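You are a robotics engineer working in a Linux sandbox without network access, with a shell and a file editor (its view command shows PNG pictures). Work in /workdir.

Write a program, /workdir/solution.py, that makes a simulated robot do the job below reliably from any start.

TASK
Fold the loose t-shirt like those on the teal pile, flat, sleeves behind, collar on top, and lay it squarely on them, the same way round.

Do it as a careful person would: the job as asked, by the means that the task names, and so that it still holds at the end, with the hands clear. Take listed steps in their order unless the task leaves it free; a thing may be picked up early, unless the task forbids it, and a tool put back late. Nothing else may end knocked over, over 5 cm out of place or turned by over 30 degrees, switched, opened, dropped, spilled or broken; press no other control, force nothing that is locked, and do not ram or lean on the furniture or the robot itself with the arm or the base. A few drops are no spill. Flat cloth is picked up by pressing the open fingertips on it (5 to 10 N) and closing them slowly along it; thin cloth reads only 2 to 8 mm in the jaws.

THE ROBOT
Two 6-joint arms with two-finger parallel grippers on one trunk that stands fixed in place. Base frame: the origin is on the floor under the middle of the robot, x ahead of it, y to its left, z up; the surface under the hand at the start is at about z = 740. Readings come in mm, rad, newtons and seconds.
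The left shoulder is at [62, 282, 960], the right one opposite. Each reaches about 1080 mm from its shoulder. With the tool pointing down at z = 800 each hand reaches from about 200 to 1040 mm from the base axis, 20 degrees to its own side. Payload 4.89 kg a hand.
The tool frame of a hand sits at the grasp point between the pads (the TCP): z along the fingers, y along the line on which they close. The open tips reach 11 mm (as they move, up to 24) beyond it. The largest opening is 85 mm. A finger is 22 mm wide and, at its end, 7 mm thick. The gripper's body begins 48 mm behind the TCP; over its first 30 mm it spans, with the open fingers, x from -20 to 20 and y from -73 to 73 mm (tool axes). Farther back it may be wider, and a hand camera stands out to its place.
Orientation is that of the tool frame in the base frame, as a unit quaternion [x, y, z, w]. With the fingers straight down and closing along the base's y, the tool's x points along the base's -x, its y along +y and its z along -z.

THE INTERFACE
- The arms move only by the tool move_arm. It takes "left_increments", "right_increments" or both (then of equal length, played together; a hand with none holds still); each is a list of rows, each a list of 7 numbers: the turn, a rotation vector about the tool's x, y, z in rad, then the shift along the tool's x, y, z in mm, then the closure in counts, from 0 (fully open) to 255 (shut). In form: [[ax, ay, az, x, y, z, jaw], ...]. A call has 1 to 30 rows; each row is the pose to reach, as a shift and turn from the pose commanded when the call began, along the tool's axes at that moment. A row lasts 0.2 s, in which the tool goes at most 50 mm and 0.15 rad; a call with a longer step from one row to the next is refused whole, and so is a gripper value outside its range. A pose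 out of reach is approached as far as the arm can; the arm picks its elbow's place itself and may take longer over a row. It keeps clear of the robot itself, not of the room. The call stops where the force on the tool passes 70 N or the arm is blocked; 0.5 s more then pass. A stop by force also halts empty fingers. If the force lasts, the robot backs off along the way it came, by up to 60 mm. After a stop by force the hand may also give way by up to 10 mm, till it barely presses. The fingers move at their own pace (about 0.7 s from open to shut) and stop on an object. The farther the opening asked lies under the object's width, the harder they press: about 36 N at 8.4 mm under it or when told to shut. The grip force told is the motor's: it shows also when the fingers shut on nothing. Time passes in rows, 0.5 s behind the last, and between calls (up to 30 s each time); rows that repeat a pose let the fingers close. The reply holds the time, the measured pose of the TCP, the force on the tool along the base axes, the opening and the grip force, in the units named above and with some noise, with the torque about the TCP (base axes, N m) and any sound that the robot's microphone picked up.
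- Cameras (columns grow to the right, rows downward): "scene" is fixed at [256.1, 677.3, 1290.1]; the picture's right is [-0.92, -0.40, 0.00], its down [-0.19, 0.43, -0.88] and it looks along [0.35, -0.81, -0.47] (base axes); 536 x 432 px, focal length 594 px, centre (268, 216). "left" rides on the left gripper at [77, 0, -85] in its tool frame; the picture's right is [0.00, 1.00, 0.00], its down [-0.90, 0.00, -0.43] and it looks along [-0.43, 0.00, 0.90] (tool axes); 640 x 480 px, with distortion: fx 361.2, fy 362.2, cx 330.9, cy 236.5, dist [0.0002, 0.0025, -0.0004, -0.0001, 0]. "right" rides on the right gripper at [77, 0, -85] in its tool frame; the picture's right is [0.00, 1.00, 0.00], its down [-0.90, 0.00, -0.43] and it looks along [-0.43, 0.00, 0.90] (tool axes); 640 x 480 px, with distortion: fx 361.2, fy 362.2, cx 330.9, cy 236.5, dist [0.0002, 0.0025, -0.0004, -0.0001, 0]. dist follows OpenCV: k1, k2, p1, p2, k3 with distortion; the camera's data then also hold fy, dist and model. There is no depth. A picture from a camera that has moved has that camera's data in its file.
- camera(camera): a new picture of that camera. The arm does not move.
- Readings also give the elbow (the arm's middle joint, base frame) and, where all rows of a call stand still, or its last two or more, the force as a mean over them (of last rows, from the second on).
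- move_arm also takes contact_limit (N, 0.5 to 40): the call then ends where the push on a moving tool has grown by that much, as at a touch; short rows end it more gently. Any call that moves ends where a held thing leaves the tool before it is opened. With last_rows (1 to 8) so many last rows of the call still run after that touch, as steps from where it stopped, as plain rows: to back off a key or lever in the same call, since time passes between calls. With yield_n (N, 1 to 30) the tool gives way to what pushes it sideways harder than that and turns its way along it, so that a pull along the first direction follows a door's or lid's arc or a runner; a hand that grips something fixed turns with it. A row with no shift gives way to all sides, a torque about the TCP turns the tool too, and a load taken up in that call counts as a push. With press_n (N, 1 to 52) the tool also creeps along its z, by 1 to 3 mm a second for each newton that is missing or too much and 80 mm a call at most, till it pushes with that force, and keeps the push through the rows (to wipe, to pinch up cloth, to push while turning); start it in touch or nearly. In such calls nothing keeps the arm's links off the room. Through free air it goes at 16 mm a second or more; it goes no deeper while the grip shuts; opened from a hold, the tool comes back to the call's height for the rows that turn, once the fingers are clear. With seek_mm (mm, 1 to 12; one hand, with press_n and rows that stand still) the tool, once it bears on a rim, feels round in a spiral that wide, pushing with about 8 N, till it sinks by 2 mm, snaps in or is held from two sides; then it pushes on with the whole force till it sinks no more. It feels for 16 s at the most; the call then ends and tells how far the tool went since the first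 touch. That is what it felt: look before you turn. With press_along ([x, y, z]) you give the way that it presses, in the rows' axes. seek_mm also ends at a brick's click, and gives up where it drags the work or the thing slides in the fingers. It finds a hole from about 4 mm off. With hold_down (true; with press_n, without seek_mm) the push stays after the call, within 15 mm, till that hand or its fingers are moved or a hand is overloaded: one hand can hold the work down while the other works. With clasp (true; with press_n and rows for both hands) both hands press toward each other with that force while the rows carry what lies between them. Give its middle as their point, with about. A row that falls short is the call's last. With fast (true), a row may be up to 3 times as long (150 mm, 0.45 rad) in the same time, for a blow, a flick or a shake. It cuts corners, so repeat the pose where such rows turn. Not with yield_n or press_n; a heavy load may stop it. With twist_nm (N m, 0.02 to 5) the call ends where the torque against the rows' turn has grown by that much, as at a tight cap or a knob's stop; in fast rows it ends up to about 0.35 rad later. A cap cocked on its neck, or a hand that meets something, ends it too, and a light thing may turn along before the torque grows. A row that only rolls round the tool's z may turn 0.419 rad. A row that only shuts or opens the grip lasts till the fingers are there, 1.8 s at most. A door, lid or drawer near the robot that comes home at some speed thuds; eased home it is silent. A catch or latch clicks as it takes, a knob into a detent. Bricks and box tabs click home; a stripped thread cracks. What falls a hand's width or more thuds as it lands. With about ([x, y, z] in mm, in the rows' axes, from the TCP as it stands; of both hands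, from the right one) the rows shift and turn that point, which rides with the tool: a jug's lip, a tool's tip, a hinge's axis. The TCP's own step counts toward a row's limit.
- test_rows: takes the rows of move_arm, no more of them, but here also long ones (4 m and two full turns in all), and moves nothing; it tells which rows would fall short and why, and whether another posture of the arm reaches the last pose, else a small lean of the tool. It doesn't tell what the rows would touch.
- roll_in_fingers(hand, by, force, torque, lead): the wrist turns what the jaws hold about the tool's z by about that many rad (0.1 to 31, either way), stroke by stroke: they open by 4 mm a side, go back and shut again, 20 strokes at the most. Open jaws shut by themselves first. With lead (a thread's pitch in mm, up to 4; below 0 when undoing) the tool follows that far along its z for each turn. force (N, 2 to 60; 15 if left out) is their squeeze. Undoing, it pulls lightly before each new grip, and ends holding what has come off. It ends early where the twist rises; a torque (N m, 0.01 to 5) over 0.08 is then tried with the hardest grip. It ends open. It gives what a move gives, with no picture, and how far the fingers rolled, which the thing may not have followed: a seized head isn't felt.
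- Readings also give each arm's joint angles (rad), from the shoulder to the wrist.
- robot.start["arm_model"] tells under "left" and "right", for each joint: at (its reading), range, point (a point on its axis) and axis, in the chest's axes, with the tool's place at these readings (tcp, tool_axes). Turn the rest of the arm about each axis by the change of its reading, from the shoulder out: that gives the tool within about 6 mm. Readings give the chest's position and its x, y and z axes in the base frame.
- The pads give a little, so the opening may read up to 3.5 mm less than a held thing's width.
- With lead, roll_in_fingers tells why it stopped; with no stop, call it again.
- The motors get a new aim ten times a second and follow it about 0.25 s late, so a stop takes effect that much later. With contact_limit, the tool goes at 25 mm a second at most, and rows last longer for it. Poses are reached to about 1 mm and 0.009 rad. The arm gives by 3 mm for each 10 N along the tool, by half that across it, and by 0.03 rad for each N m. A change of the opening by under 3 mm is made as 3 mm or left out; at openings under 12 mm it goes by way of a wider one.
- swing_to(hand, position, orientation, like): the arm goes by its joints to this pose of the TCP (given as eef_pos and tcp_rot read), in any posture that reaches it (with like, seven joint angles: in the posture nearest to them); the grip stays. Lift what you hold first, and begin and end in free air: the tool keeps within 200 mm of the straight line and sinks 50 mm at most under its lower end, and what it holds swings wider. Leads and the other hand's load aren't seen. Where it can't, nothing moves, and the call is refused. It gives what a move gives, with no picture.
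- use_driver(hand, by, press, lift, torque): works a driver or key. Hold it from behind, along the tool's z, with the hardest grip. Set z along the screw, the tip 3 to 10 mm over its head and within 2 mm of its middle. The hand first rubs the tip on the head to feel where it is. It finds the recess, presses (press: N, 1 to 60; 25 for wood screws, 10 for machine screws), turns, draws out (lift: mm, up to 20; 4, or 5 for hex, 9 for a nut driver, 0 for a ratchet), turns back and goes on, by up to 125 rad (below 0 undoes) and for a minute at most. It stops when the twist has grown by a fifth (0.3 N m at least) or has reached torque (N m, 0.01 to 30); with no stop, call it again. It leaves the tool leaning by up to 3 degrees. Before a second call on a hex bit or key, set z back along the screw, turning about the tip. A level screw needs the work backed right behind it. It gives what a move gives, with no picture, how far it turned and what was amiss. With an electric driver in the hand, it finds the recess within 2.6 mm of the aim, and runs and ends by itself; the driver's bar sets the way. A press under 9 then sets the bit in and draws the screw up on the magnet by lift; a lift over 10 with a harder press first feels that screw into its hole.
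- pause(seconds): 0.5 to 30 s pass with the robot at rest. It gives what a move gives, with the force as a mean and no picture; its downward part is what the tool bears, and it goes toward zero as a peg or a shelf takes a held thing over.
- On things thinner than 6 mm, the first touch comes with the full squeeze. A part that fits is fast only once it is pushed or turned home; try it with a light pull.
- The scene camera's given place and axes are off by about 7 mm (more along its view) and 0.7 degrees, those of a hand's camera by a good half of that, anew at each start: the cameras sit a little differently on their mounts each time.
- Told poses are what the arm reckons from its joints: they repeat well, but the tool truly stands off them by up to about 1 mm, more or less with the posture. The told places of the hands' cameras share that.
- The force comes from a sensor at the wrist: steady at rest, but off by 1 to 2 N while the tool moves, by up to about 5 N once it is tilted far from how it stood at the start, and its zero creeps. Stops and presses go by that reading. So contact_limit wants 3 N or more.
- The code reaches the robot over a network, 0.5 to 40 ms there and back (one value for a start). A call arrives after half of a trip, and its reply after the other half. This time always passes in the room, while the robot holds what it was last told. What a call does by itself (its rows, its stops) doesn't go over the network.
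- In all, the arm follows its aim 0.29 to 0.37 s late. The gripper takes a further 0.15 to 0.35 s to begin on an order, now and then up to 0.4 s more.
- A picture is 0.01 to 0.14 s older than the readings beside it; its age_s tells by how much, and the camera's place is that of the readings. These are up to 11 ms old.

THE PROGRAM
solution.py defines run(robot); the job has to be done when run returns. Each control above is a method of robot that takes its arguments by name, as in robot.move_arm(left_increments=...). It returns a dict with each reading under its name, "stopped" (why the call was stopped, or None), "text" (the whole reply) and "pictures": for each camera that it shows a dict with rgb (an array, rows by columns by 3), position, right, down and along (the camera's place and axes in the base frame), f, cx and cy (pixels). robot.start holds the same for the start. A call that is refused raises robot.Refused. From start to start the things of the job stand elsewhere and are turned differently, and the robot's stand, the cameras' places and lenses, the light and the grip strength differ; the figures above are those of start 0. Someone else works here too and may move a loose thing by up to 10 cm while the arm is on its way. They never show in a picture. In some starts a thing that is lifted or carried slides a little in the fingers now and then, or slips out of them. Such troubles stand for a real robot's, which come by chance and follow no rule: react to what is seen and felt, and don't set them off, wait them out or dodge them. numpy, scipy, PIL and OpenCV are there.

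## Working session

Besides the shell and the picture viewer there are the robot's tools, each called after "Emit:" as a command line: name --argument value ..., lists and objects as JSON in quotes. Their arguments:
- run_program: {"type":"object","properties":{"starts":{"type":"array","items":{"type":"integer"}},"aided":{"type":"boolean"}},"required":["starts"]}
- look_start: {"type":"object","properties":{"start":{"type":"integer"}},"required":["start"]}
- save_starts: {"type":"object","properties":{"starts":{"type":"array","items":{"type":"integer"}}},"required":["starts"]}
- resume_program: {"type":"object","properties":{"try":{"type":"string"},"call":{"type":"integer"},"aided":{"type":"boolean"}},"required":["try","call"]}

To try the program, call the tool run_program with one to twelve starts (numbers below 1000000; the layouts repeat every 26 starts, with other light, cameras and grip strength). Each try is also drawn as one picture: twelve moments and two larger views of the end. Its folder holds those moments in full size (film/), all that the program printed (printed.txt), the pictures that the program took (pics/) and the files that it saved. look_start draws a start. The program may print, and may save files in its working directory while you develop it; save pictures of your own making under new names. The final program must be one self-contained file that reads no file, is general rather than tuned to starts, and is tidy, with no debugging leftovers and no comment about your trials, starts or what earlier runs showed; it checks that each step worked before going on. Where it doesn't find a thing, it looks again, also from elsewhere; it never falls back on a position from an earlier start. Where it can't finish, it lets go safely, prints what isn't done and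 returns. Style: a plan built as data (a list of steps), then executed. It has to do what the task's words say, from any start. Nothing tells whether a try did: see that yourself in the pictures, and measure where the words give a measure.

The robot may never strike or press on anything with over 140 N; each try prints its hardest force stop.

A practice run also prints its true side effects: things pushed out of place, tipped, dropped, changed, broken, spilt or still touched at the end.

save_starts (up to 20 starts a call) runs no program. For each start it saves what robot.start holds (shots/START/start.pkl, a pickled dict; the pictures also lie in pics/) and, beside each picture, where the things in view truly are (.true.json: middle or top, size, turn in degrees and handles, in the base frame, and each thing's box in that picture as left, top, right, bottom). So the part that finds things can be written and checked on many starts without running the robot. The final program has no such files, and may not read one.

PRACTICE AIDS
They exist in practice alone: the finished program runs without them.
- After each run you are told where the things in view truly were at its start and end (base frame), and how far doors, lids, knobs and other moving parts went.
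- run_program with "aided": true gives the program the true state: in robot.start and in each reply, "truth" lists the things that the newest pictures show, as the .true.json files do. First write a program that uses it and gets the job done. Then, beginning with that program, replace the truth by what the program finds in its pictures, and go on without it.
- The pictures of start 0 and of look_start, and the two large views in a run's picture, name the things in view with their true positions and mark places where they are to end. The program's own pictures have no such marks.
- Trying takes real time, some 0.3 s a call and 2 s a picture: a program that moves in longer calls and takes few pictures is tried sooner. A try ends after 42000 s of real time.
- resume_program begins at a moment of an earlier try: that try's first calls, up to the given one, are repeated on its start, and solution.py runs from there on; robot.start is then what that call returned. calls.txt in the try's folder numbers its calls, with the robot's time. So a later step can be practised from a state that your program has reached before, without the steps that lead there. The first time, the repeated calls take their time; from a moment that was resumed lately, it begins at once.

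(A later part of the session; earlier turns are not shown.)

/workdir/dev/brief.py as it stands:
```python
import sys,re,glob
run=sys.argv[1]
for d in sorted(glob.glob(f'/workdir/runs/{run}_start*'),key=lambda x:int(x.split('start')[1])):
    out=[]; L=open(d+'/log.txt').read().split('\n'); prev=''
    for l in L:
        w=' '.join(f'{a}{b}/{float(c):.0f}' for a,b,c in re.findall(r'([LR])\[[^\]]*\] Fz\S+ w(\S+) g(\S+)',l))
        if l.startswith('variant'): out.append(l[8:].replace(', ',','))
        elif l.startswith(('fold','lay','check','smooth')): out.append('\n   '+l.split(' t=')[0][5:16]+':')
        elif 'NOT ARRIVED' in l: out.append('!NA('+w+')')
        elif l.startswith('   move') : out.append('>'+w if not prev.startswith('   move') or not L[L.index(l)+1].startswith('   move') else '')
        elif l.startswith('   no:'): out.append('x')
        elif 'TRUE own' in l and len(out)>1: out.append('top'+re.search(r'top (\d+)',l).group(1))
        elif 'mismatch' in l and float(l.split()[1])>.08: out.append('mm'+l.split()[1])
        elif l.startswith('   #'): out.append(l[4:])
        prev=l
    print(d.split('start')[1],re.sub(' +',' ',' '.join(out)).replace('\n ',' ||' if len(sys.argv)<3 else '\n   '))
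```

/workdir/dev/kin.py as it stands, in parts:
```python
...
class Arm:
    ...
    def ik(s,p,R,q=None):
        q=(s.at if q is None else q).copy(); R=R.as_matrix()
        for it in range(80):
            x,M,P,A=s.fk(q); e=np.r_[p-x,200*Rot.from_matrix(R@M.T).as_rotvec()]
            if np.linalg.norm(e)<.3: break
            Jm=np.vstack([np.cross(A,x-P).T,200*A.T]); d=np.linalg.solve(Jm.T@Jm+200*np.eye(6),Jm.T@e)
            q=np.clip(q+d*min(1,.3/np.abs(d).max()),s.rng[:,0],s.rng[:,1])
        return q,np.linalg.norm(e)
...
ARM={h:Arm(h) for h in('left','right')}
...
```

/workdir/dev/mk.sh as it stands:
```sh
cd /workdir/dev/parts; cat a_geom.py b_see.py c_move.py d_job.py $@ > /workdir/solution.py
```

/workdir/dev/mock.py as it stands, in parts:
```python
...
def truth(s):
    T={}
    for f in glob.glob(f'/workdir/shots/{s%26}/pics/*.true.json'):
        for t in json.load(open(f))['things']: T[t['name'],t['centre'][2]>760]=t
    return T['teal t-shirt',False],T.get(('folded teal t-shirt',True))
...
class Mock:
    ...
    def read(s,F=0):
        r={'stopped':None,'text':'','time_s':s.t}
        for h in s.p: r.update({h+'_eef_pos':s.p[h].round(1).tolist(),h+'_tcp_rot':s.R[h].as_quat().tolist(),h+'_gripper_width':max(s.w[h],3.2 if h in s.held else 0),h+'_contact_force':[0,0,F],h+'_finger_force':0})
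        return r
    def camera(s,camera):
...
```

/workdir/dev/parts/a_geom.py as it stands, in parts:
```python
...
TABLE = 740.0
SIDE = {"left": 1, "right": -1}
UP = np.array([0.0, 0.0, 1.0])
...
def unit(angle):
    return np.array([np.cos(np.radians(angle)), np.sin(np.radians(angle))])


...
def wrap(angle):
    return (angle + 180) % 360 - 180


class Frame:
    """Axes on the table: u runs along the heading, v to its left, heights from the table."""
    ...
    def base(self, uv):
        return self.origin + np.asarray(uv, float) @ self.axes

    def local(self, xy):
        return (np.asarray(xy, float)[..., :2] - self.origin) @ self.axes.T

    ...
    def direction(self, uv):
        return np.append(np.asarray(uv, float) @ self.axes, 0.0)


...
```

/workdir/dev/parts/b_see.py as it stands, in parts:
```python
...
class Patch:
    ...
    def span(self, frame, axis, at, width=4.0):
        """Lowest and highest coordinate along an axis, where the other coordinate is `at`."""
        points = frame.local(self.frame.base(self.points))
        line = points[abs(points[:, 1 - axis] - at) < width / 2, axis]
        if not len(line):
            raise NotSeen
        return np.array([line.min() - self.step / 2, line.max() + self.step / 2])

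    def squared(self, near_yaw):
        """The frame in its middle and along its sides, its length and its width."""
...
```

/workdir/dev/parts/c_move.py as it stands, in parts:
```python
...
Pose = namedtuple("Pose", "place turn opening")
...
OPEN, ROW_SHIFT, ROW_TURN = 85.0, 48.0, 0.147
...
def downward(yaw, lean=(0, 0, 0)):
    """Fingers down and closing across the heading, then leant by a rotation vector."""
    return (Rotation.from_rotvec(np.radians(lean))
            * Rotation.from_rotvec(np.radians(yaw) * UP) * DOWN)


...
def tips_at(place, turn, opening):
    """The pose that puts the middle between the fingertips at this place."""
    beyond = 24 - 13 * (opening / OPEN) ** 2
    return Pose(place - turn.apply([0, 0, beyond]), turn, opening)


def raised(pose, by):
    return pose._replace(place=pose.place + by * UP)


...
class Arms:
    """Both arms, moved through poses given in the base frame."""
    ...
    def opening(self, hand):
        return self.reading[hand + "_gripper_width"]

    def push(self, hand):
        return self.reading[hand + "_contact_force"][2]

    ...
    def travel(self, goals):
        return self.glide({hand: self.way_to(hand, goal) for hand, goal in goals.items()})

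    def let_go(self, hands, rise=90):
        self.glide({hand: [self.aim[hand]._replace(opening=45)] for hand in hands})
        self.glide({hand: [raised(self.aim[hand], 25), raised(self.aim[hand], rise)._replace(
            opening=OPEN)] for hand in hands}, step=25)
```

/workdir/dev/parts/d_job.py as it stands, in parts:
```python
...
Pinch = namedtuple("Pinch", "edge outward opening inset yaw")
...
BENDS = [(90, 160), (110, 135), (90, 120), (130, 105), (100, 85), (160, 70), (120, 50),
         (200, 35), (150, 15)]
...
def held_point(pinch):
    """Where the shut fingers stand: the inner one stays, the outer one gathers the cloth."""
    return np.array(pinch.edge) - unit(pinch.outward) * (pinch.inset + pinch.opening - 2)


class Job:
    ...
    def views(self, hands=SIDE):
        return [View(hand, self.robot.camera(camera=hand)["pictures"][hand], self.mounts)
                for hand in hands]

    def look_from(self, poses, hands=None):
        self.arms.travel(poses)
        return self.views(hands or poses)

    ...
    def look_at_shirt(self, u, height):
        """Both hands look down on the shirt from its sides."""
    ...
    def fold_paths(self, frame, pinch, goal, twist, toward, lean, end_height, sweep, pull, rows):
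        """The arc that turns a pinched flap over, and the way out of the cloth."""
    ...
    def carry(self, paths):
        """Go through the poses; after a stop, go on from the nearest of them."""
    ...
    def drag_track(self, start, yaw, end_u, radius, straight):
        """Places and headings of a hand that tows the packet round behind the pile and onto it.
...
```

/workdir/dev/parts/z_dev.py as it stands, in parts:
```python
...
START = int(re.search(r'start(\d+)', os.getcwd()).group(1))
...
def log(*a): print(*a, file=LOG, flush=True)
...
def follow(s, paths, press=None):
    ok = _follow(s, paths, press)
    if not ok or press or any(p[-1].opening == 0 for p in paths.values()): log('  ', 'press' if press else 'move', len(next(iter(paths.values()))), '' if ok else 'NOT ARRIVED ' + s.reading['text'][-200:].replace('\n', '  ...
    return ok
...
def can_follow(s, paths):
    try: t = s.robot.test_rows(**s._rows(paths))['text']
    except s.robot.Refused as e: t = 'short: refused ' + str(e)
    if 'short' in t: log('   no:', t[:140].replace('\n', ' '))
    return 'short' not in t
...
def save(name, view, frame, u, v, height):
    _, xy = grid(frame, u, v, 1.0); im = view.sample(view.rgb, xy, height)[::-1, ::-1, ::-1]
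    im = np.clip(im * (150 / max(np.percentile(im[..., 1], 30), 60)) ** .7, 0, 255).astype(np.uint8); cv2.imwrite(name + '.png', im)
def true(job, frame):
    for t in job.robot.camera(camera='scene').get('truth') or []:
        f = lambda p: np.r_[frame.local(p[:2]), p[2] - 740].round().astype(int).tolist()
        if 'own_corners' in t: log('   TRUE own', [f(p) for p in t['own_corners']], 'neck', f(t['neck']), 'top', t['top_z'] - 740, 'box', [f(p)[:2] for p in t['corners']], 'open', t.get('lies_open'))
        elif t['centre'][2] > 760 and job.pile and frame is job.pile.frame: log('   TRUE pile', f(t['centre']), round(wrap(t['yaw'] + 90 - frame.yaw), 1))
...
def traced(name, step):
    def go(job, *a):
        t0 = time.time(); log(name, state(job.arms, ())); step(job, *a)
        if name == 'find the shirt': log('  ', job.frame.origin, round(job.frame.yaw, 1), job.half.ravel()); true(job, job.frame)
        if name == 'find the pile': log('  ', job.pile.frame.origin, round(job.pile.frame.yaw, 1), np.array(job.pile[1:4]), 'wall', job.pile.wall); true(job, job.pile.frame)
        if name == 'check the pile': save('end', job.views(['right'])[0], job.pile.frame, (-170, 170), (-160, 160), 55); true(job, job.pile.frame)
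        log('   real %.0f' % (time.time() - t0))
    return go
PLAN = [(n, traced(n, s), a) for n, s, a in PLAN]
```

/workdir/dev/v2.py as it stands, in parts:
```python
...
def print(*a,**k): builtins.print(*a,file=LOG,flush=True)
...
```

View /workdir/dev/t.png

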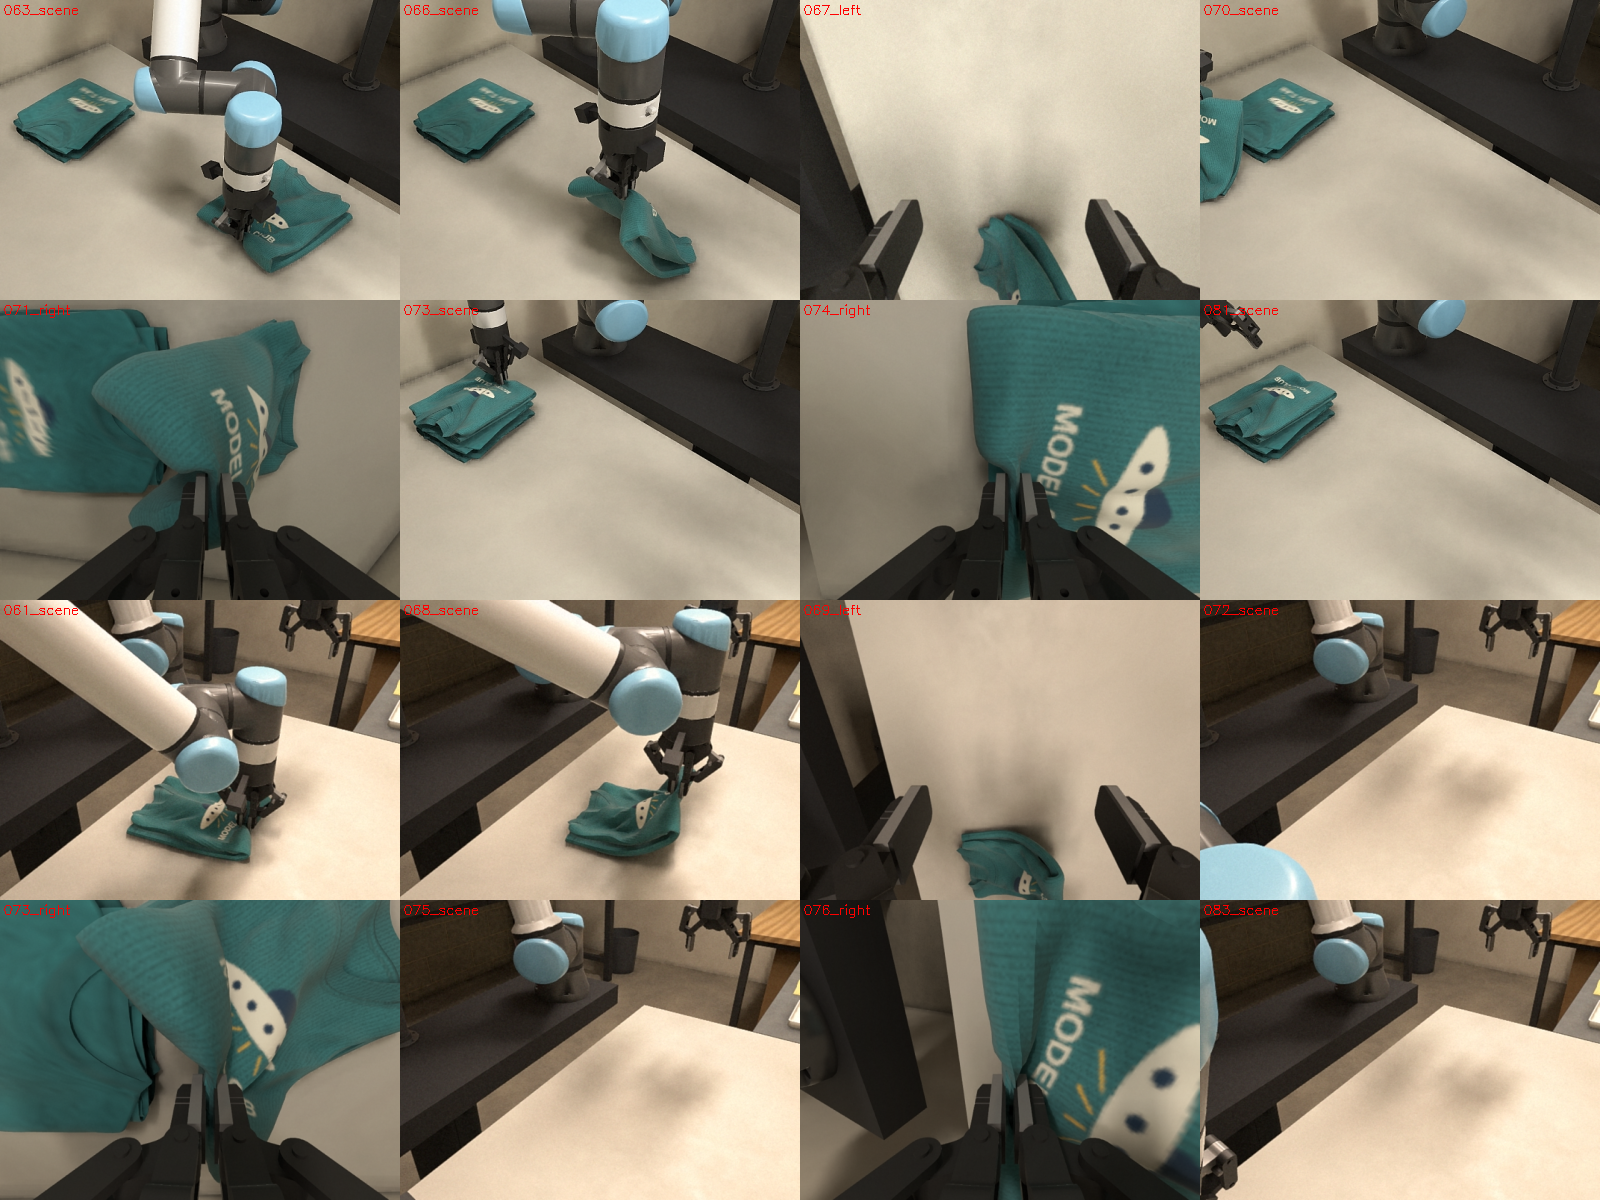

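```bash
cd /workdir; cat > dev/reach2.py <<'E'
import sys; sys.path.insert(0,'/workdir/dev')
import kin,numpy as np
from mock import truth
exec(open('/workdir/dev/parts/a_geom.py').read()); exec(open('/workdir/dev/parts/c_move.py').read())
for n in range(26):
    t,pl=truth(n); P=Frame(pl['centre'],pl['yaw']+90); out=[]
    for u,h in((170,110),(110,270),(60,200),(0,150),(-100,65)):
        best=None
        for tilt in range(0,81,5):
            R=downward(P.yaw-90,-tilt*P.direction((1,0))); p=tips_at(P(u,75,h),R,0)
            q0=kin.ARM['left'].ik(np.array([500,0,900.]),downward(-90))[0]
            q,e=kin.ARM['left'].ik(p.place,R,q0)
            if e<1 and abs(q[2])>.25: best=tilt;break
        out.append(best)
    c=np.array(t['own_corners'])[:,:2]
    print(n,np.round(P.origin),round(P.yaw),'d',round(np.linalg.norm(P.base((110,75))-[60,420])),out,'hem',(c[0]+c[1])/2)
E
python3 dev/reach2.py
```

```text
0 [ 463. -438.] 23 d 884 [0, 10, 0, 0, 0] hem [283.   65.5]
1 [ 416. -367.] -8 d 869 [5, 5, 0, 0, 0] hem [333. 108.]
2 [ 592. -379.] -13 d 997 [None, 50, 25, 5, 0] hem [400.5 146.5]
3 [ 499. -508.] -22 d 1065 [None, None, 60, 30, 0] hem [238.  -10.5]
4 [ 380. -396.] 7 d 841 [0, 0, 0, 0, 0] hem [230.5  83. ]
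5 [ 431. -449.] 12 d 901 [5, 10, 5, 0, 0] hem [288.5  -4.5]
6 [ 510. -477.] 17 d 956 [20, 20, 15, 10, 5] hem [271.5  12. ]
7 [ 439. -443.] -16 d 964 [40, 35, 15, 0, 0] hem [353.5  -6.5]
8 [ 507. -329.] -4 d 884 [10, 10, 0, 0, 0] hem [384.5  97.5]
9 [ 579. -391.] 5 d 957 [25, 25, 15, 5, 0] hem [368. 148.]
10 [ 404. -559.] -2 d 1016 [40, 40, 30, 20, 5] hem [222.5 -84.5]
11 [ 568. -345.] 3 d 919 [15, 20, 5, 0, 0] hem [308.5  93. ]
12 [ 534. -489.] 30 d 952 [15, 20, 15, 15, 15] hem [335.5  32. ]
13 [ 365. -282.] -8 d 770 [0, 0, 0, 0, 0] hem [271.5 132. ]
14 [ 476. -411.] 12 d 893 [5, 10, 0, 0, 0] hem [258.5 116.5]
15 [ 470. -423.] -12 d 955 [35, 30, 15, 0, 0] hem [237.5 104. ]
16 [ 474. -428.] 19 d 891 [5, 10, 0, 0, 0] hem [367.5  42.5]
17 [ 531. -425.] 1 d 962 [30, 30, 15, 5, 0] hem [345.  54.]
18 [ 523. -460.] -20 d 1034 [None, None, 40, 20, 0] hem [298.5  84. ]
19 [ 436. -426.] -2 d 916 [15, 15, 5, 0, 0] hem [290.   39.5]
20 [ 480. -384.] 15 d 867 [0, 5, 0, 0, 0] hem [231.5 148.5]
21 [ 478. -435.] -16 d 979 [55, 40, 20, 5, 0] hem [291.   78.5]
22 [ 431. -419.] 26 d 845 [0, 0, 0, 0, 0] hem [310.   5.]
23 [ 513. -363.] -23 d 956 [None, 45, 15, 0, 0] hem [288.5 187.5]
24 [ 438. -489.] -10 d 989 [45, 35, 20, 10, 0] hem [229.   47.5]
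25 [ 403. -457.] 0 d 921 [15, 15, 5, 0, 0] hem [250.  -51.5]
```

```bash
cd /workdir; for s in 1 5 9 2 6 10; do echo == $s; grep -A2 -E '^lay the' runs/010_start$s/log.txt | tail -2 | cut -c1-260; done; grep -h -A0 '^half corners' runs/009_start{14,16,18,19,22}/log.txt | cut -c1-200; python3 dev/brief.py 010 | cut -c1-330
```

```text
== 1
   TRUE own [[-229, -49, 9], [-218, 95, 18], [-76, 74, 9], [-128, -37, 5]] neck [-219, 11, 6] top 37.0 box [[-238, -107], [-2, -108], [-6, 108], [-242, 115]] open 0.3
   sides [-108.3  110.7] [-106.8  112.2] [-106.8  112.2] ends [-238.5   -1.5] [-237.     1.5] [-237.    3.] [-235.5    1.5] [-235.5   -0. ]
== 5
   TRUE own [[-235, -51, 25], [-233, 59, 25], [-125, -21, 27], [-117, -79, 8]] neck [-119, 15, 35] top 59.0 box [[-238, -109], [4, -103], [-7, 98], [-239, 110]] open 0.3
   sides [-115.7  112.3] [-111.2  113.8] [-105.2   97.2] ends [-232.9   -1.9] [-234.4   -0.4] [-234.4    5.6] [-234.4    4.1] [-235.9    4.1]
== 9
   TRUE own [[-234, -60, 18], [-239, 65, 15], [-122, -29, 5], [-118, -67, 14]] neck [-199, -30, 6] top 38.0 box [[-237, -114], [4, -111], [-8, 113], [-242, 112]] open 0.32
   sides [-138.2  113.8] [-123.2  113.7] [-117.2  115.2] ends [-238.   -1.] [-238.     0.5] [-236.5    3.5] [-236.5    3.5] [-235.    2.]
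== 2
   TRUE own [[-230, -53, 17], [-234, 59, 16], [-98, -14, 10], [-66, 7, 5]] neck [-237, 5, 8] top 40.0 box [[-235, -112], [-8, -109], [-12, 115], [-237, 113]] open 0.3
   sides [-112.7  116.8] [-115.7  118.3] [-111.2  112.2] ends [-233.9   -7.4] [-241.4   -5.9] [-233.9   -2.9] [-235.4   -2.9] [-233.9   -4.4]
== 6
   TRUE own [[-238, -46, 17], [-234, 56, 20], [-30, -5, 4], [-15, -26, 29]] neck [-183, 1, 17] top 61.0 box [[-238, 108], [-240, -109], [-6, -99], [-11, 110]] open 0.3
   sides [-108.3  112.2] [-109.8  113.7] [-102.2  109.3] ends [-236.   -2.] [-234.5    1. ] [-236.     5.5] [-237.5    4. ] [-237.5   -0.5]
== 10
   TRUE own [[-235, -59, 13], [-238, 64, 17], [-34, 18, 22], [-58, -67, 25]] neck [-183, 1, 11] top 53.0 box [[-243, -113], [-10, -114], [-13, 109], [-243, 114]] open 0.3
   sides [-114.3  116.8] [-118.8  116.8] [-114.2  109.2] ends [-237.2   -7.7] [-238.7   -7.7] [-238.7   -3.2] [-238.7   -7.7] [-238.7   -7.7]
half corners [(4, -34, 15), (4, 29, 16), (120, 27, 18), (162, -35, 27)] neck (-7, -6, 5) top 40.0 {'lies_open': 0.27}
--
half corners [(7, -25, 20), (9, 42, 15), (115, -50, 8), (153, -54, 9)] neck (-1, -16, 17) top 41.0 {'lies_open': 0.26}
--
half corners [(7, -26, 16), (6, 26, 15), (131, -17, 26), (125, -22, 19)] neck (2, -6, 11) top 40.0 {'lies_open': 0.26}
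--
half corners [(8, -21, 21), (6, 26, 16), (131, -15, 21), (121, -31, 20)] neck (-2, -4, 14) top 44.0 {'lies_open': 0.25}
--
half corners [(1, -31, 14), (5, 25, 17), (125, 27, 17), (135, -58, 9)] neck (-11, -8, 4) top 37.0 {'lies_open': 0.26}
0 (22,5) (26,6) 0 | 16 (32,18) 30 0 | 25 45 22 (44,6)  ||the left si: >L1.9/36 R1.6/36 >L1.9/36 R1.6/36 top32  ||the right s: >R3.5/10 L2.9/36 >R3.2/8 L2.9/36 top35  ||the collar : >L2.9/36 R1.9/36 >L2.9/36 R1.9/36  ||he shirt on: top62 >R5.6/23 >R5.1/22  ||the pile: top86
1 (20,4) (24,5) 0 | 24 (32,8) 30 0 | 25 45 22 (34,4)  ||the left si: >L2.9/8 R1.5/27 >L2.5/7 R1.5/27 top44  ||the right s: >R3.2/10 L3.2/5 >R2.9/9 L2.9/5 top42  ||the collar : >L2.5/6 R2.1/27 >L2.5/6 R2.1/27  ||he shirt on: top37 >R3.2/27 >R3.6/27  ||the pile: top84
2 (24,7) (28,7) 0 | 40 (26,8) 30 0 | 25 30 18 (44,6)  ||the left si: >L4.4/4 R3.2/35 >L4.4/3 R3.2/35 top33  ||the right s: x >L3.2/35 R3.6/35 >L3.2/35 R3.2/34 top34  ||the collar : >L2.8/35 R2.4/34 >L2.4/35 R2.4/34  ||he shirt on: top40 >R6.0/17 >R5.2/35  ||the pile: top76
3 (22,5) (26,6) 0 | 14 (26,12) 30 0 | 25 30 18 (34,4)  ||the left si: >L3.6/7 R1.9/45 >L3.1/6 R1.9/45 top41  ||the right s: >R4.0/6 L2.4/45 >R3.6/6 L1.9/45 top43  ||the collar : >L2.4/45 R0.0/25 >L2.4/44 R0.0/26 top42 >L2.9/45 R1.2/45 >L2.9/45 R1.2/45 top42 >L3.1/44 R1.9/45 >L3.1/45 R1.6/44  ||he shirt on: top66 >R2.9/45 >R2.9/4
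4 (20,4) (24,5) 0 | 16 (32,18) 30 35 | 45 60 25 (44,6)  ||the left si: >L3.6/2 R2.4/21 >L1.9/21 R1.9/21 top19  ||the right s: >R3.6/4 L1.7/21 >R3.1/4 L1.7/20 top31  ||the collar : x x >L5.5/3 R3.1/21 >L5.3/3 R2.9/21  ||he shirt on: top56 x >R6.0/13 >R5.5/21  ||the pile: top93
5 (24,7) (28,7) 0 | 24 (32,8) 30 35 | 45 60 25 (34,4)  ||the left si: >L3.9/12 R4.5/5 >L3.6/10 R4.5/5 top34  ||the right s: >R3.9/12 L3.6/32 >R3.6/12 L3.3/31 top34  ||the collar : >L3.9/8 R0.9/0 >L3.9/8 R0.9/0 top28 >L5.7/5 R2.4/32 >L5.7/4 R2.4/31  ||he shirt on: top59 >R5.7/5 >R5.7/5  ||the pile: top85
6 (22,5) (26,6) 30 | 40 (26,8) 30 35 | 25 45 22 (44,6)  ||the left si: >L2.9/23 R3.5/23 >L2.9/22 R3.5/23 top32  ||the right s: >R3.3/23 L3.3/19 >R2.9/22 L3.3/19 top37  ||the collar : >L2.0/23 R2.0/23 >L2.0/23 R1.5/23  ||he shirt on: top61 mm0.13 >R7.7/13 >R7.3/12  ||the pile: top90
7 (20,4) (24,5) 30 | 14 (26,12) 30 35 | 25 45 22 (34,4)  ||the left si: >L4.3/3 R1.6/30 >L2.3/30 R1.6/30 top20  ||the right s: >R2.0/10 L4.0/10 >R2.0/10 L4.0/10 top40  ||the collar : >L2.9/29 R0.4/30 >L2.9/30 R0.4/29 top36 >L3.6/30 R3.2/30 >L3.6/30 R3.2/30  ||he shirt on: top62 >R3.6/30 >R3.6/30  ||the pile: top105
8 (24,7) (28,7) 30 | 16 (32,18) 0 35 | 25 30 18 (44,6)  ||the left si: >L4.3/4 R3.9/14 >L3.9/4 R3.9/13 top30  ||the right s: x >L3.9/6 R4.3/4 >L3.9/6 R4.3/4 top34  ||the collar : >L5.1/3 R2.7/22 >L5.1/4 R2.7/22  ||he shirt on: top59 >R6.2/12 >R6.2/11  ||the pile: top80
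9 (22,5) (26,6) 30 | 24 (32,8) 0 35 | 25 30 18 (34,4)  ||the left si: >L3.6/21 R2.3/15 >L3.2/21 R2.0/15 top21  ||the right s: x >L2.0/20 R5.6/3 >L2.0/21 R5.2/2 top26  ||the collar : >L2.9/2 R2.3/21 >L2.9/2 R2.3/21  ||he shirt on: top38 >R4.0/21 >R4.0/22  ||the pile: top77
10 (20,4) (24,5) 30 | 40 (26,8) 0 35 | 45 60 25 (44,6)  ||the left si: >L1.9/22 R1.9/22 >L1.9/22 R1.9/22 top41  ||the right s: >R2.7/3 L3.2/7 >R1.9/21 L2.7/6 top51  ||the collar : >L1.9/22 R2.7/22 >L1.9/22 R2.7/22  ||he shirt on: top53 >R7.3/18 >R5.9/16  ||the pile: top93
11 (24,7) (28,7) 30 | 14 (26,12) 0 35 | 45 60 25 (34,4)  ||the left si: >L3.0/38 R4.6/6 >L3.0/38 R4.6/6 top33  ||the right s: >R3.4/13 L3.0/38 >R3.4/13 L3.0/38 top32  ||the collar : >L4.2/11 R0.4/0 >L4.2/11 R0.4/0 top36 >L4.2/10 R2.7/8 >L4.2/11 R2.7/9  ||he shirt on: top64 >R6.1/10 >R4.9/39  ||the pile: top87
```

```bash
cd /workdir; cp dev/parts/z_var.py dev/z_var_010.py; cat > dev/parts/z_var.py <<'E'
V = START % 12
HEM_UP = V < 6
CUFF_JAWS, HEM_JAWS, SIDE_SWEEP = [((24, 7), (28, 7), 0), ((24, 7), (28, 7), 30), ((23, 6), (26, 6), 30), ((22, 6), (26, 7), 45)][(V + V // 4) % 4]
CREASE_JAWS = [(40, -3), (31, -3)][V % 2]
MODE = (V // 2) % 3
HALF_LEAN, HALF_SWEEP = [(30, 0), (30, 35), (0, 35)][V % 3]
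log('variant', CUFF_JAWS, HEM_JAWS, SIDE_SWEEP, '|', 'hemup' if HEM_UP else 'collar', HALF_LEAN, HALF_SWEEP, '|', MODE, CREASE_JAWS)

def half_choices(self, extra):
    frame, length, _ = self.patch.squared(self.frame.yaw)
    hem = self.patch.span(frame, 0, 0)[0]
    collar = frame.local(self.patch.polygon)[:, 0].max()
    sides = self.patch.span(frame, 1, hem + 60 if HEM_UP else collar - 55)
    pinches = {}
    for hand, side in SIDE.items():
        v = sides[(side + 1) // 2] - side * (24 + extra)
        if HEM_UP: pinches[hand] = Pinch((self.patch.span(frame, 0, v)[0], v), 180, 32 + 2 * extra, 8 + extra, -90 * side)
        else: pinches[hand] = Pinch((self.patch.span(frame, 0, v)[1], v), 0, 32 + 2 * extra, 8, -90 * side)
    self.frame = frame
    for share, pull in ((1, 0), (0.5, 0), (0, 0), (-.5, 0), (-1, 0)) if HEM_UP else ((1, 0), (1, 45), (1, 90), (0.6, 90), (0.6, 45), (0, 0)):
        paths = {}
        for hand, pinch in pinches.items():
            u, v = held_point(pinch)
            paths[hand] = self.fold_paths(frame, pinch, (hem + collar - u - 6, v), 0, (1 if HEM_UP else -1, 0),
                                          share * (HALF_LEAN or (30 if share < 0 else 0)), 32 if HEM_UP else 28, HALF_SWEEP, pull, 18)
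        yield pinches, paths
Job.half_choices = half_choices

def resample(rows, step):
    rows = np.array(rows, float); run = np.r_[0, np.cumsum(np.maximum(np.linalg.norm(np.diff(rows[:, :3], axis=0), axis=1) / step, abs(np.diff(rows[:, 3])) / 7.5))]
    return np.array([np.interp(np.linspace(0, run[-1], int(run[-1]) + 2)[1:], run, c) for c in rows.T]).T

def stack(self):
    arms, pile = self.arms, self.pile.frame; top = self.pile.height + 7
    ends = self.patch.span(self.frame, 0, 0)
    self.look_at_shirt(ends[1] - 120 if HEM_UP else ends[0] + 150, 12)
    packet, length, _ = self.patch.squared(self.frame.yaw)
    arms.travel({"left": Pose(np.array([450.0, 430, 1000]), downward(-90), OPEN)})
    for attempt in range(2):
        pinch = Pinch((self.patch.span(packet, 0, 0)[0 if HEM_UP else 1], 0), 180 if HEM_UP else 0, CREASE_JAWS[0] + 9 * attempt, CREASE_JAWS[1], 90)
        self.pinch(packet, {"right": pinch}, 12, self.patch.polygon, 7)
        arms.glide({"right": [raised(arms.aim["right"], 25)]}, step=13)
        if arms.opening('right') > 2.2: break
        arms.let_go(['right'])
    held = held_point(pinch); ue = -abs(held[0]) - 8; start = packet.base(held); yaw = packet.yaw; last = yaw - 180 + wrap(pile.yaw - yaw)
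    def choices():
        if HEM_UP:
            lay = [[(150, 250), (150, 200), (60, 175), (-20, 115), (ue + 15, 45), (ue, 24)],
                   [(190, 250), (180, 190), (120, 130), (60, 80), (0, 50), (ue + 20, 42), (ue, 24)],
                   [(310, 230), (300, 170), (250, 115), (170, 65), (110, 58), (30, 44), (ue + 20, 42), (ue, 24)]][MODE]
            lay = [(*pile.base((u, 0)), top + h, last) for u, h in lay]
            yield [resample([(*start, 27, yaw), (*start, 290, yaw)], 28), resample([(*start, 290, yaw), lay[0]], 35), resample([lay[0]] + lay, 22)]
        else:
            H = [105, 105, 85][MODE]
            for radius, straight in BENDS:
                track, yaws = self.drag_track(start, yaw, ue, radius, straight)
                corner = track + 25 * unit(yaws).T + self.pile.width / 2 * unit(yaws + 90).T
                if min(corner[:, 1].min() - 20, track[:, 1].min() - 170) < self.pile.wall and (radius, straight) != BENDS[-1]: continue
                run = np.r_[0, np.cumsum(np.linalg.norm(np.diff(track, axis=0), axis=1))]; left = run[-1] - run
                h = np.interp(left, (0, 15, 90), (top + 24, top + 45, H)) if MODE == 0 else np.interp(left, (0, 20, 130, 200), (top + 24, top + 40, top + 42, H))
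                h = np.minimum(h, np.interp(run, (0, 90), (27, H))); rows = resample(np.c_[track, h, yaws], 27); log('   # bend', radius)
                yield [rows[:5], rows[5:-12], rows[-12:]]
    def poses(rows, far, near):
        out = []
        for x, y, h, a in rows:
            reach = np.array([x - 60, y + 420]); r = np.linalg.norm(reach); ax = np.r_[-reach[1], reach[0], 0] / r
            out.append(tips_at(np.array([x, y, TABLE + h]), downward(a + 90, ax * np.interp(r, (230, 380, 650, 900), (near, 0, 0, -far))), 0))
        return out
    def all_choices():
        for parts in choices():
            for far, near in ((0, 0), (25, 0), (0, 25), (45, 25)): yield [poses(p, far, near) for p in parts], (far, near)
    for parts, tag in all_choices():
        path = sum(parts, [])
        if arms.can_follow({"right": path[::-3][::-1]}): break
    log('   # lean', tag)
    for part in parts:
        self.carry({"right": part}); self.robot.camera(camera='right'); self.robot.camera(camera='scene')
    end = arms.aim['right']; back = pile.direction((-1, 0))
    arms.glide({"right": [end._replace(place=end.place + 14 * back, opening=36)]}, step=8)
    end = arms.aim['right']; clear = end._replace(place=end.place + 6 * back + 20 * UP)
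    arms.glide({"right": [clear, raised(clear, 70)._replace(opening=OPEN)]}, step=25)

def spread(self, u, name):
    arms, pile = self.arms, self.pile.frame; top = self.pile.height + 7
    turn = downward(pile.yaw); pose = tips_at(pile(u, 0, top + 40), turn, 30)
    arms.travel({'right': raised(pose, 40)}); arms.glide({'right': [pose]})
    for _ in range(4):
        arms.follow({'right': [arms.aim['right']] * 3}, 3)
        if arms.push('right') > 1.8: break
    a = arms.aim['right']; tip = a.place + turn.apply([0, 0, 24 - 13 * (30 / OPEN) ** 2])
    arms.follow({'right': [tips_at(tip, turn, w) for w in (40, 50, 60, 70, 80, 80)]}, 3)
    arms.glide({'right': [raised(arms.aim['right'], 70)]}, step=25)
    self.look_from({"right": Pose(pile(30, 0, 330), downward(pile.yaw, 22 * pile.direction((0, 1))), OPEN)})
    save(name, self.views(['right'])[0], pile, (-170, 170), (-160, 160), 55); true(self, pile)
PLAN[5] = (PLAN[5][0], traced(PLAN[5][0], stack), ())
PLAN.append(('smooth', traced('smooth', spread), ([80, 35][(V // 2 + V) % 2], 'smooth')))
_glide = Arms.glide
def glide(s, goals, step=ROW_SHIFT):
    ok = _glide(s, goals, step)
    if step == 25 and len(goals) == 2: [s.robot.camera(camera=h) for h in goals]
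    return ok
Arms.glide = glide
E
sh dev/mk.sh z_dev.py z_var.py; time python3 dev/mock.py 24,26,28,29,30,32,34,35 2>&1 | cut -c1-250; grep -h '#' /tmp/m/000_start{24,26,28,29,30,32,34,35}/log.txt | tr '\n' ' '
```

```text
24 t=92 [-331. -107.] [-77. 105.] []
26 t=92 [-330. -105.] [-77. 105.] []
28 t=92 [-331. -105.] [-78. 105.] []
29 t=92 [-346. -107.] [-93. 104.] []
30 t=89 [-148. -107.] [106. 106.] []
32 t=88 [-146. -106.] [106. 105.] []
34 t=100 [-146. -106.] [108. 106.] []
35 t=89 [-147. -105.] [106. 104.] []
   # lean (0, 0)    # lean (0, 0)    # lean (0, 0)    # lean (0, 0)    # bend 90    # lean (0, 0)    # bend 90    # lean (0, 0)    # bend 130    # lean (0, 0)    # bend 90    # lean (0, 0) 
real	1m26.187s
user	1m25.397s
sys	0m3.882s
```

Emit:
run_program --starts '[96,97,98,99,100,101,102,103,104,105,106,107]' --aided true

```text
start 96: the program ran to its end; ended at 118 s after 103 calls; force stops 0; side effects: none; picture: runs/011_start96/film.png
truly, at the start (base frame, mm): teal t-shirt middle [555.0, 44.0, 742.0], its own corners (two of the hem, then the upper outer ends) [[270.0, -96.0, 742.0], [327.0, 264.0, 742.0], [723.0, 295.0, 743.0], [637.0, -247.0, 743.0]], the middle of its top edge [776.0, 9.0, 742.0], 100% lying open; folded teal t-shirt middle [523.0, -460.0, 771.0], turned -110.0 degrees; folded teal t-shirt middle [533.0, -459.0, 750.0], turned -112.0 degrees
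truly, at the end (base frame, mm): teal t-shirt middle [511.0, -469.0, 801.0], its own corners (two of the hem, then the upper outer ends) [[641.0, -446.0, 783.0], [581.0, -560.0, 783.0], [519.0, -465.0, 792.0], [516.0, -490.0, 795.0]], the middle of its top edge [599.0, -510.0, 797.0], 25% lying open; folded teal t-shirt middle [523.0, -460.0, 771.0], turned -110.0 degrees; folded teal t-shirt middle [533.0, -459.0, 750.0], turned -112.0 degrees

start 97: the program ran to its end; ended at 115 s after 102 calls; force stops 0; side effects: none; picture: runs/011_start97/film.png
truly, at the start (base frame, mm): teal t-shirt middle [547.0, 80.0, 742.0], its own corners (two of the hem, then the upper outer ends) [[318.0, -140.0, 742.0], [262.0, 220.0, 742.0], [630.0, 370.0, 743.0], [714.0, -172.0, 743.0]], the middle of its top edge [768.0, 114.0, 742.0], 100% lying open; folded teal t-shirt middle [437.0, -426.0, 771.0], turned -92.0 degrees; folded teal t-shirt middle [446.0, -424.0, 750.0], turned -94.0 degrees
truly, at the end (base frame, mm): teal t-shirt middle [434.0, -429.0, 798.0], its own corners (two of the hem, then the upper outer ends) [[512.0, -346.0, 783.0], [575.0, -499.0, 769.0], [444.0, -392.0, 802.0], [463.0, -454.0, 797.0]], the middle of its top edge [546.0, -427.0, 831.0], 27% lying open; folded teal t-shirt middle [437.0, -426.0, 771.0], turned -92.0 degrees; folded teal t-shirt middle [446.0, -424.0, 750.0], turned -94.0 degrees

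start 98: the program ran to its end; ended at 120 s after 125 calls; force stops 0; side effects: club tee is still touched; picture: runs/011_start98/film.png
truly, at the start (base frame, mm): teal t-shirt middle [491.0, 147.0, 742.0], its own corners (two of the hem, then the upper outer ends) [[230.0, -34.0, 742.0], [233.0, 331.0, 743.0], [620.0, 420.0, 743.0], [616.0, -128.0, 743.0]], the middle of its top edge [715.0, 145.0, 742.0], 100% lying open; folded teal t-shirt middle [480.0, -384.0, 771.0], turned -75.0 degrees; folded teal t-shirt middle [490.0, -371.0, 750.0], turned -78.0 degrees
truly, at the end (base frame, mm): teal t-shirt middle [416.0, 151.0, 746.0], its own corners (two of the hem, then the upper outer ends) [[161.0, 93.0, 761.0], [161.0, 227.0, 760.0], [502.0, 224.0, 772.0], [543.0, 162.0, 771.0]], the middle of its top edge [640.0, 146.0, 742.0], 57% lying open
Stopped: the shirt is not folded in half. Not done: fold the collar end onto the hem; lay the shirt on the pile; check the pile; smooth

start 99: the program ran to its end; ended at 109 s after 101 calls; force stops 0; side effects: none; picture: runs/011_start99/film.png
truly, at the start (base frame, mm): teal t-shirt middle [547.0, 34.0, 742.0], its own corners (two of the hem, then the upper outer ends) [[260.0, -101.0, 742.0], [322.0, 258.0, 742.0], [719.0, 283.0, 743.0], [625.0, -258.0, 743.0]], the middle of its top edge [768.0, -4.0, 742.0], 100% lying open; folded teal t-shirt middle [478.0, -435.0, 771.0], turned -106.0 degrees; folded teal t-shirt middle [487.0, -435.0, 750.0], turned -109.0 degrees
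truly, at the end (base frame, mm): teal t-shirt middle [506.0, -457.0, 796.0], its own corners (two of the hem, then the upper outer ends) [[605.0, -435.0, 761.0], [572.0, -559.0, 742.0], [596.0, -512.0, 764.0], [583.0, -477.0, 794.0]], the middle of its top edge [584.0, -473.0, 783.0], 25% lying open; folded teal t-shirt middle [460.0, -426.0, 771.0], turned -110.0 degrees; folded teal t-shirt middle [479.0, -431.0, 750.0], turned -110.0 degrees

start 100: the program ran to its end; ended at 111 s after 100 calls; force stops 0; side effects: none; picture: runs/011_start100/film.png
truly, at the start (base frame, mm): teal t-shirt middle [569.0, 25.0, 742.0], its own corners (two of the hem, then the upper outer ends) [[324.0, -177.0, 742.0], [296.0, 187.0, 742.0], [674.0, 308.0, 743.0], [717.0, -239.0, 743.0]], the middle of its top edge [792.0, 42.0, 742.0], 100% lying open; folded teal t-shirt middle [432.0, -418.0, 771.0], turned -64.0 degrees; folded teal t-shirt middle [439.0, -410.0, 750.0], turned -67.0 degrees
truly, at the end (base frame, mm): teal t-shirt middle [452.0, -409.0, 791.0], its own corners (two of the hem, then the upper outer ends) [[512.0, -324.0, 742.0], [570.0, -448.0, 742.0], [471.0, -352.0, 794.0], [488.0, -410.0, 774.0]], the middle of its top edge [536.0, -375.0, 771.0], 24% lying open; folded teal t-shirt middle [351.0, -443.0, 771.0], turned -74.0 degrees; folded teal t-shirt middle [387.0, -425.0, 750.0], turned -73.0 degrees

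start 101: the program ran to its end; ended at 113 s after 102 calls; force stops 0; side effects: none; picture: runs/011_start101/film.png
truly, at the start (base frame, mm): teal t-shirt middle [547.0, 162.0, 742.0], its own corners (two of the hem, then the upper outer ends) [[270.0, 6.0, 742.0], [307.0, 369.0, 742.0], [700.0, 423.0, 743.0], [646.0, -124.0, 743.0]], the middle of its top edge [770.0, 140.0, 742.0], 100% lying open; folded teal t-shirt middle [513.0, -363.0, 771.0], turned -113.0 degrees; folded teal t-shirt middle [523.0, -359.0, 750.0], turned -115.0 degrees
truly, at the end (base frame, mm): teal t-shirt middle [518.0, -374.0, 797.0], its own corners (two of the hem, then the upper outer ends) [[651.0, -376.0, 759.0], [572.0, -492.0, 742.0], [552.0, -349.0, 798.0], [544.0, -387.0, 787.0]], the middle of its top edge [607.0, -380.0, 789.0], 24% lying open; folded teal t-shirt middle [475.0, -342.0, 771.0], turned -119.0 degrees; folded teal t-shirt middle [503.0, -348.0, 750.0], turned -117.0 degrees

start 102: the program ran to its end; ended at 107 s after 101 calls; force stops 0; side effects: none; picture: runs/011_start102/film.png
truly, at the start (base frame, mm): teal t-shirt middle [488.0, 24.0, 742.0], its own corners (two of the hem, then the upper outer ends) [[213.0, -134.0, 742.0], [246.0, 229.0, 742.0], [639.0, 286.0, 743.0], [590.0, -260.0, 743.0]], the middle of its top edge [711.0, 4.0, 742.0], 100% lying open; folded teal t-shirt middle [437.0, -489.0, 771.0], turned -100.0 degrees; folded teal t-shirt middle [447.0, -493.0, 750.0], turned -102.0 degrees
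truly, at the end (base frame, mm): teal t-shirt middle [438.0, -513.0, 796.0], its own corners (two of the hem, then the upper outer ends) [[571.0, -484.0, 762.0], [542.0, -588.0, 761.0], [451.0, -500.0, 806.0], [428.0, -474.0, 804.0]], the middle of its top edge [525.0, -538.0, 793.0], 24% lying open; folded teal t-shirt middle [411.0, -475.0, 771.0], turned -109.0 degrees; folded teal t-shirt middle [435.0, -486.0, 750.0], turned -106.0 degrees

start 103: the program ran to its end; ended at 123 s after 120 calls; force stops 0; side effects: none; picture: runs/011_start103/film.png
truly, at the start (base frame, mm): teal t-shirt middle [507.0, -14.0, 742.0], its own corners (two of the hem, then the upper outer ends) [[276.0, -232.0, 742.0], [224.0, 129.0, 742.0], [593.0, 276.0, 743.0], [672.0, -267.0, 743.0]], the middle of its top edge [729.0, 19.0, 742.0], 100% lying open; folded teal t-shirt middle [403.0, -457.0, 771.0], turned -90.0 degrees; folded teal t-shirt middle [412.0, -453.0, 750.0], turned -92.0 degrees
truly, at the end (base frame, mm): teal t-shirt middle [403.0, -470.0, 798.0], its own corners (two of the hem, then the upper outer ends) [[529.0, -400.0, 798.0], [524.0, -499.0, 787.0], [409.0, -452.0, 810.0], [351.0, -428.0, 812.0]], the middle of its top edge [509.0, -449.0, 806.0], 24% lying open; folded teal t-shirt middle [389.0, -454.0, 771.0], turned -90.0 degrees; folded teal t-shirt middle [406.0, -453.0, 750.0], turned -92.0 degrees; square tray middle [671.0, 655.0, 751.0], turned -90.0 degrees

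start 104: the program ran to its end; ended at 113 s after 100 calls; force stops 0; side effects: none; picture: runs/011_start104/film.png
truly, at the start (base frame, mm): teal t-shirt middle [540.0, 103.0, 742.0], its own corners (two of the hem, then the upper outer ends) [[310.0, -115.0, 742.0], [256.0, 246.0, 742.0], [625.0, 393.0, 743.0], [706.0, -150.0, 743.0]], the middle of its top edge [761.0, 136.0, 742.0], 100% lying open; folded teal t-shirt middle [463.0, -438.0, 771.0], turned -67.0 degrees; folded teal t-shirt middle [470.0, -429.0, 750.0], turned -69.0 degrees
truly, at the end (base frame, mm): teal t-shirt middle [472.0, -457.0, 796.0], its own corners (two of the hem, then the upper outer ends) [[584.0, -395.0, 772.0], [588.0, -450.0, 767.0], [448.0, -472.0, 788.0], [461.0, -397.0, 791.0]], the middle of its top edge [566.0, -423.0, 788.0], 24% lying open; folded teal t-shirt middle [424.0, -443.0, 771.0], turned -75.0 degrees; folded teal t-shirt middle [452.0, -430.0, 750.0], turned -73.0 degrees

start 105: the program ran to its end; ended at 111 s after 102 calls; force stops 0; side effects: none; picture: runs/011_start105/film.png
truly, at the start (base frame, mm): teal t-shirt middle [591.0, 79.0, 742.0], its own corners (two of the hem, then the upper outer ends) [[312.0, -73.0, 742.0], [354.0, 289.0, 743.0], [748.0, 337.0, 743.0], [686.0, -208.0, 743.0]], the middle of its top edge [813.0, 54.0, 742.0], 100% lying open; folded teal t-shirt middle [416.0, -367.0, 771.0], turned -98.0 degrees; folded teal t-shirt middle [426.0, -371.0, 750.0], turned -100.0 degrees; square tray middle [721.0, 755.0, 751.0], turned -90.0 degrees
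truly, at the end (base frame, mm): teal t-shirt middle [424.0, -376.0, 792.0], its own corners (two of the hem, then the upper outer ends) [[529.0, -298.0, 765.0], [537.0, -394.0, 756.0], [426.0, -411.0, 786.0], [405.0, -341.0, 794.0]], the middle of its top edge [536.0, -357.0, 789.0], 20% lying open; folded teal t-shirt middle [332.0, -326.0, 771.0], turned -119.0 degrees; folded teal t-shirt middle [396.0, -359.0, 750.0], turned -106.0 degrees

start 106: the program ran to its end; ended at 113 s after 101 calls; force stops 0; side effects: none; picture: runs/011_start106/film.png
truly, at the start (base frame, mm): teal t-shirt middle [659.0, 122.0, 742.0], its own corners (two of the hem, then the upper outer ends) [[383.0, -35.0, 742.0], [418.0, 328.0, 742.0], [812.0, 383.0, 743.0], [759.0, -163.0, 743.0]], the middle of its top edge [882.0, 101.0, 742.0], 100% lying open; folded teal t-shirt middle [592.0, -379.0, 771.0], turned -103.0 degrees; folded teal t-shirt middle [601.0, -381.0, 750.0], turned -105.0 degrees
truly, at the end (base frame, mm): teal t-shirt middle [590.0, -399.0, 795.0], its own corners (two of the hem, then the upper outer ends) [[714.0, -408.0, 774.0], [696.0, -435.0, 753.0], [596.0, -391.0, 797.0], [586.0, -347.0, 800.0]], the middle of its top edge [679.0, -427.0, 787.0], 22% lying open; folded teal t-shirt middle [544.0, -356.0, 771.0], turned -110.0 degrees; folded teal t-shirt middle [573.0, -367.0, 750.0], turned -109.0 degrees

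start 107: the program ran to its end; ended at 144 s after 137 calls; force stops 0; side effects: none; picture: runs/011_start107/film.png
truly, at the start (base frame, mm): teal t-shirt middle [497.0, -31.0, 742.0], its own corners (two of the hem, then the upper outer ends) [[224.0, -192.0, 742.0], [252.0, 171.0, 742.0], [645.0, 233.0, 743.0], [602.0, -314.0, 743.0]], the middle of its top edge [720.0, -48.0, 742.0], 100% lying open; folded teal t-shirt middle [499.0, -508.0, 771.0], turned -112.0 degrees; folded teal t-shirt middle [509.0, -505.0, 750.0], turned -114.0 degrees
truly, at the end (base frame, mm): teal t-shirt middle [499.0, -529.0, 785.0], its own corners (two of the hem, then the upper outer ends) [[626.0, -539.0, 775.0], [581.0, -614.0, 757.0], [524.0, -535.0, 796.0], [538.0, -485.0, 785.0]], the middle of its top edge [593.0, -565.0, 754.0], 24% lying open; folded teal t-shirt middle [486.0, -481.0, 750.0], turned -120.0 degrees; folded teal t-shirt middle [438.0, -411.0, 771.0], turned -141.0 degrees
```

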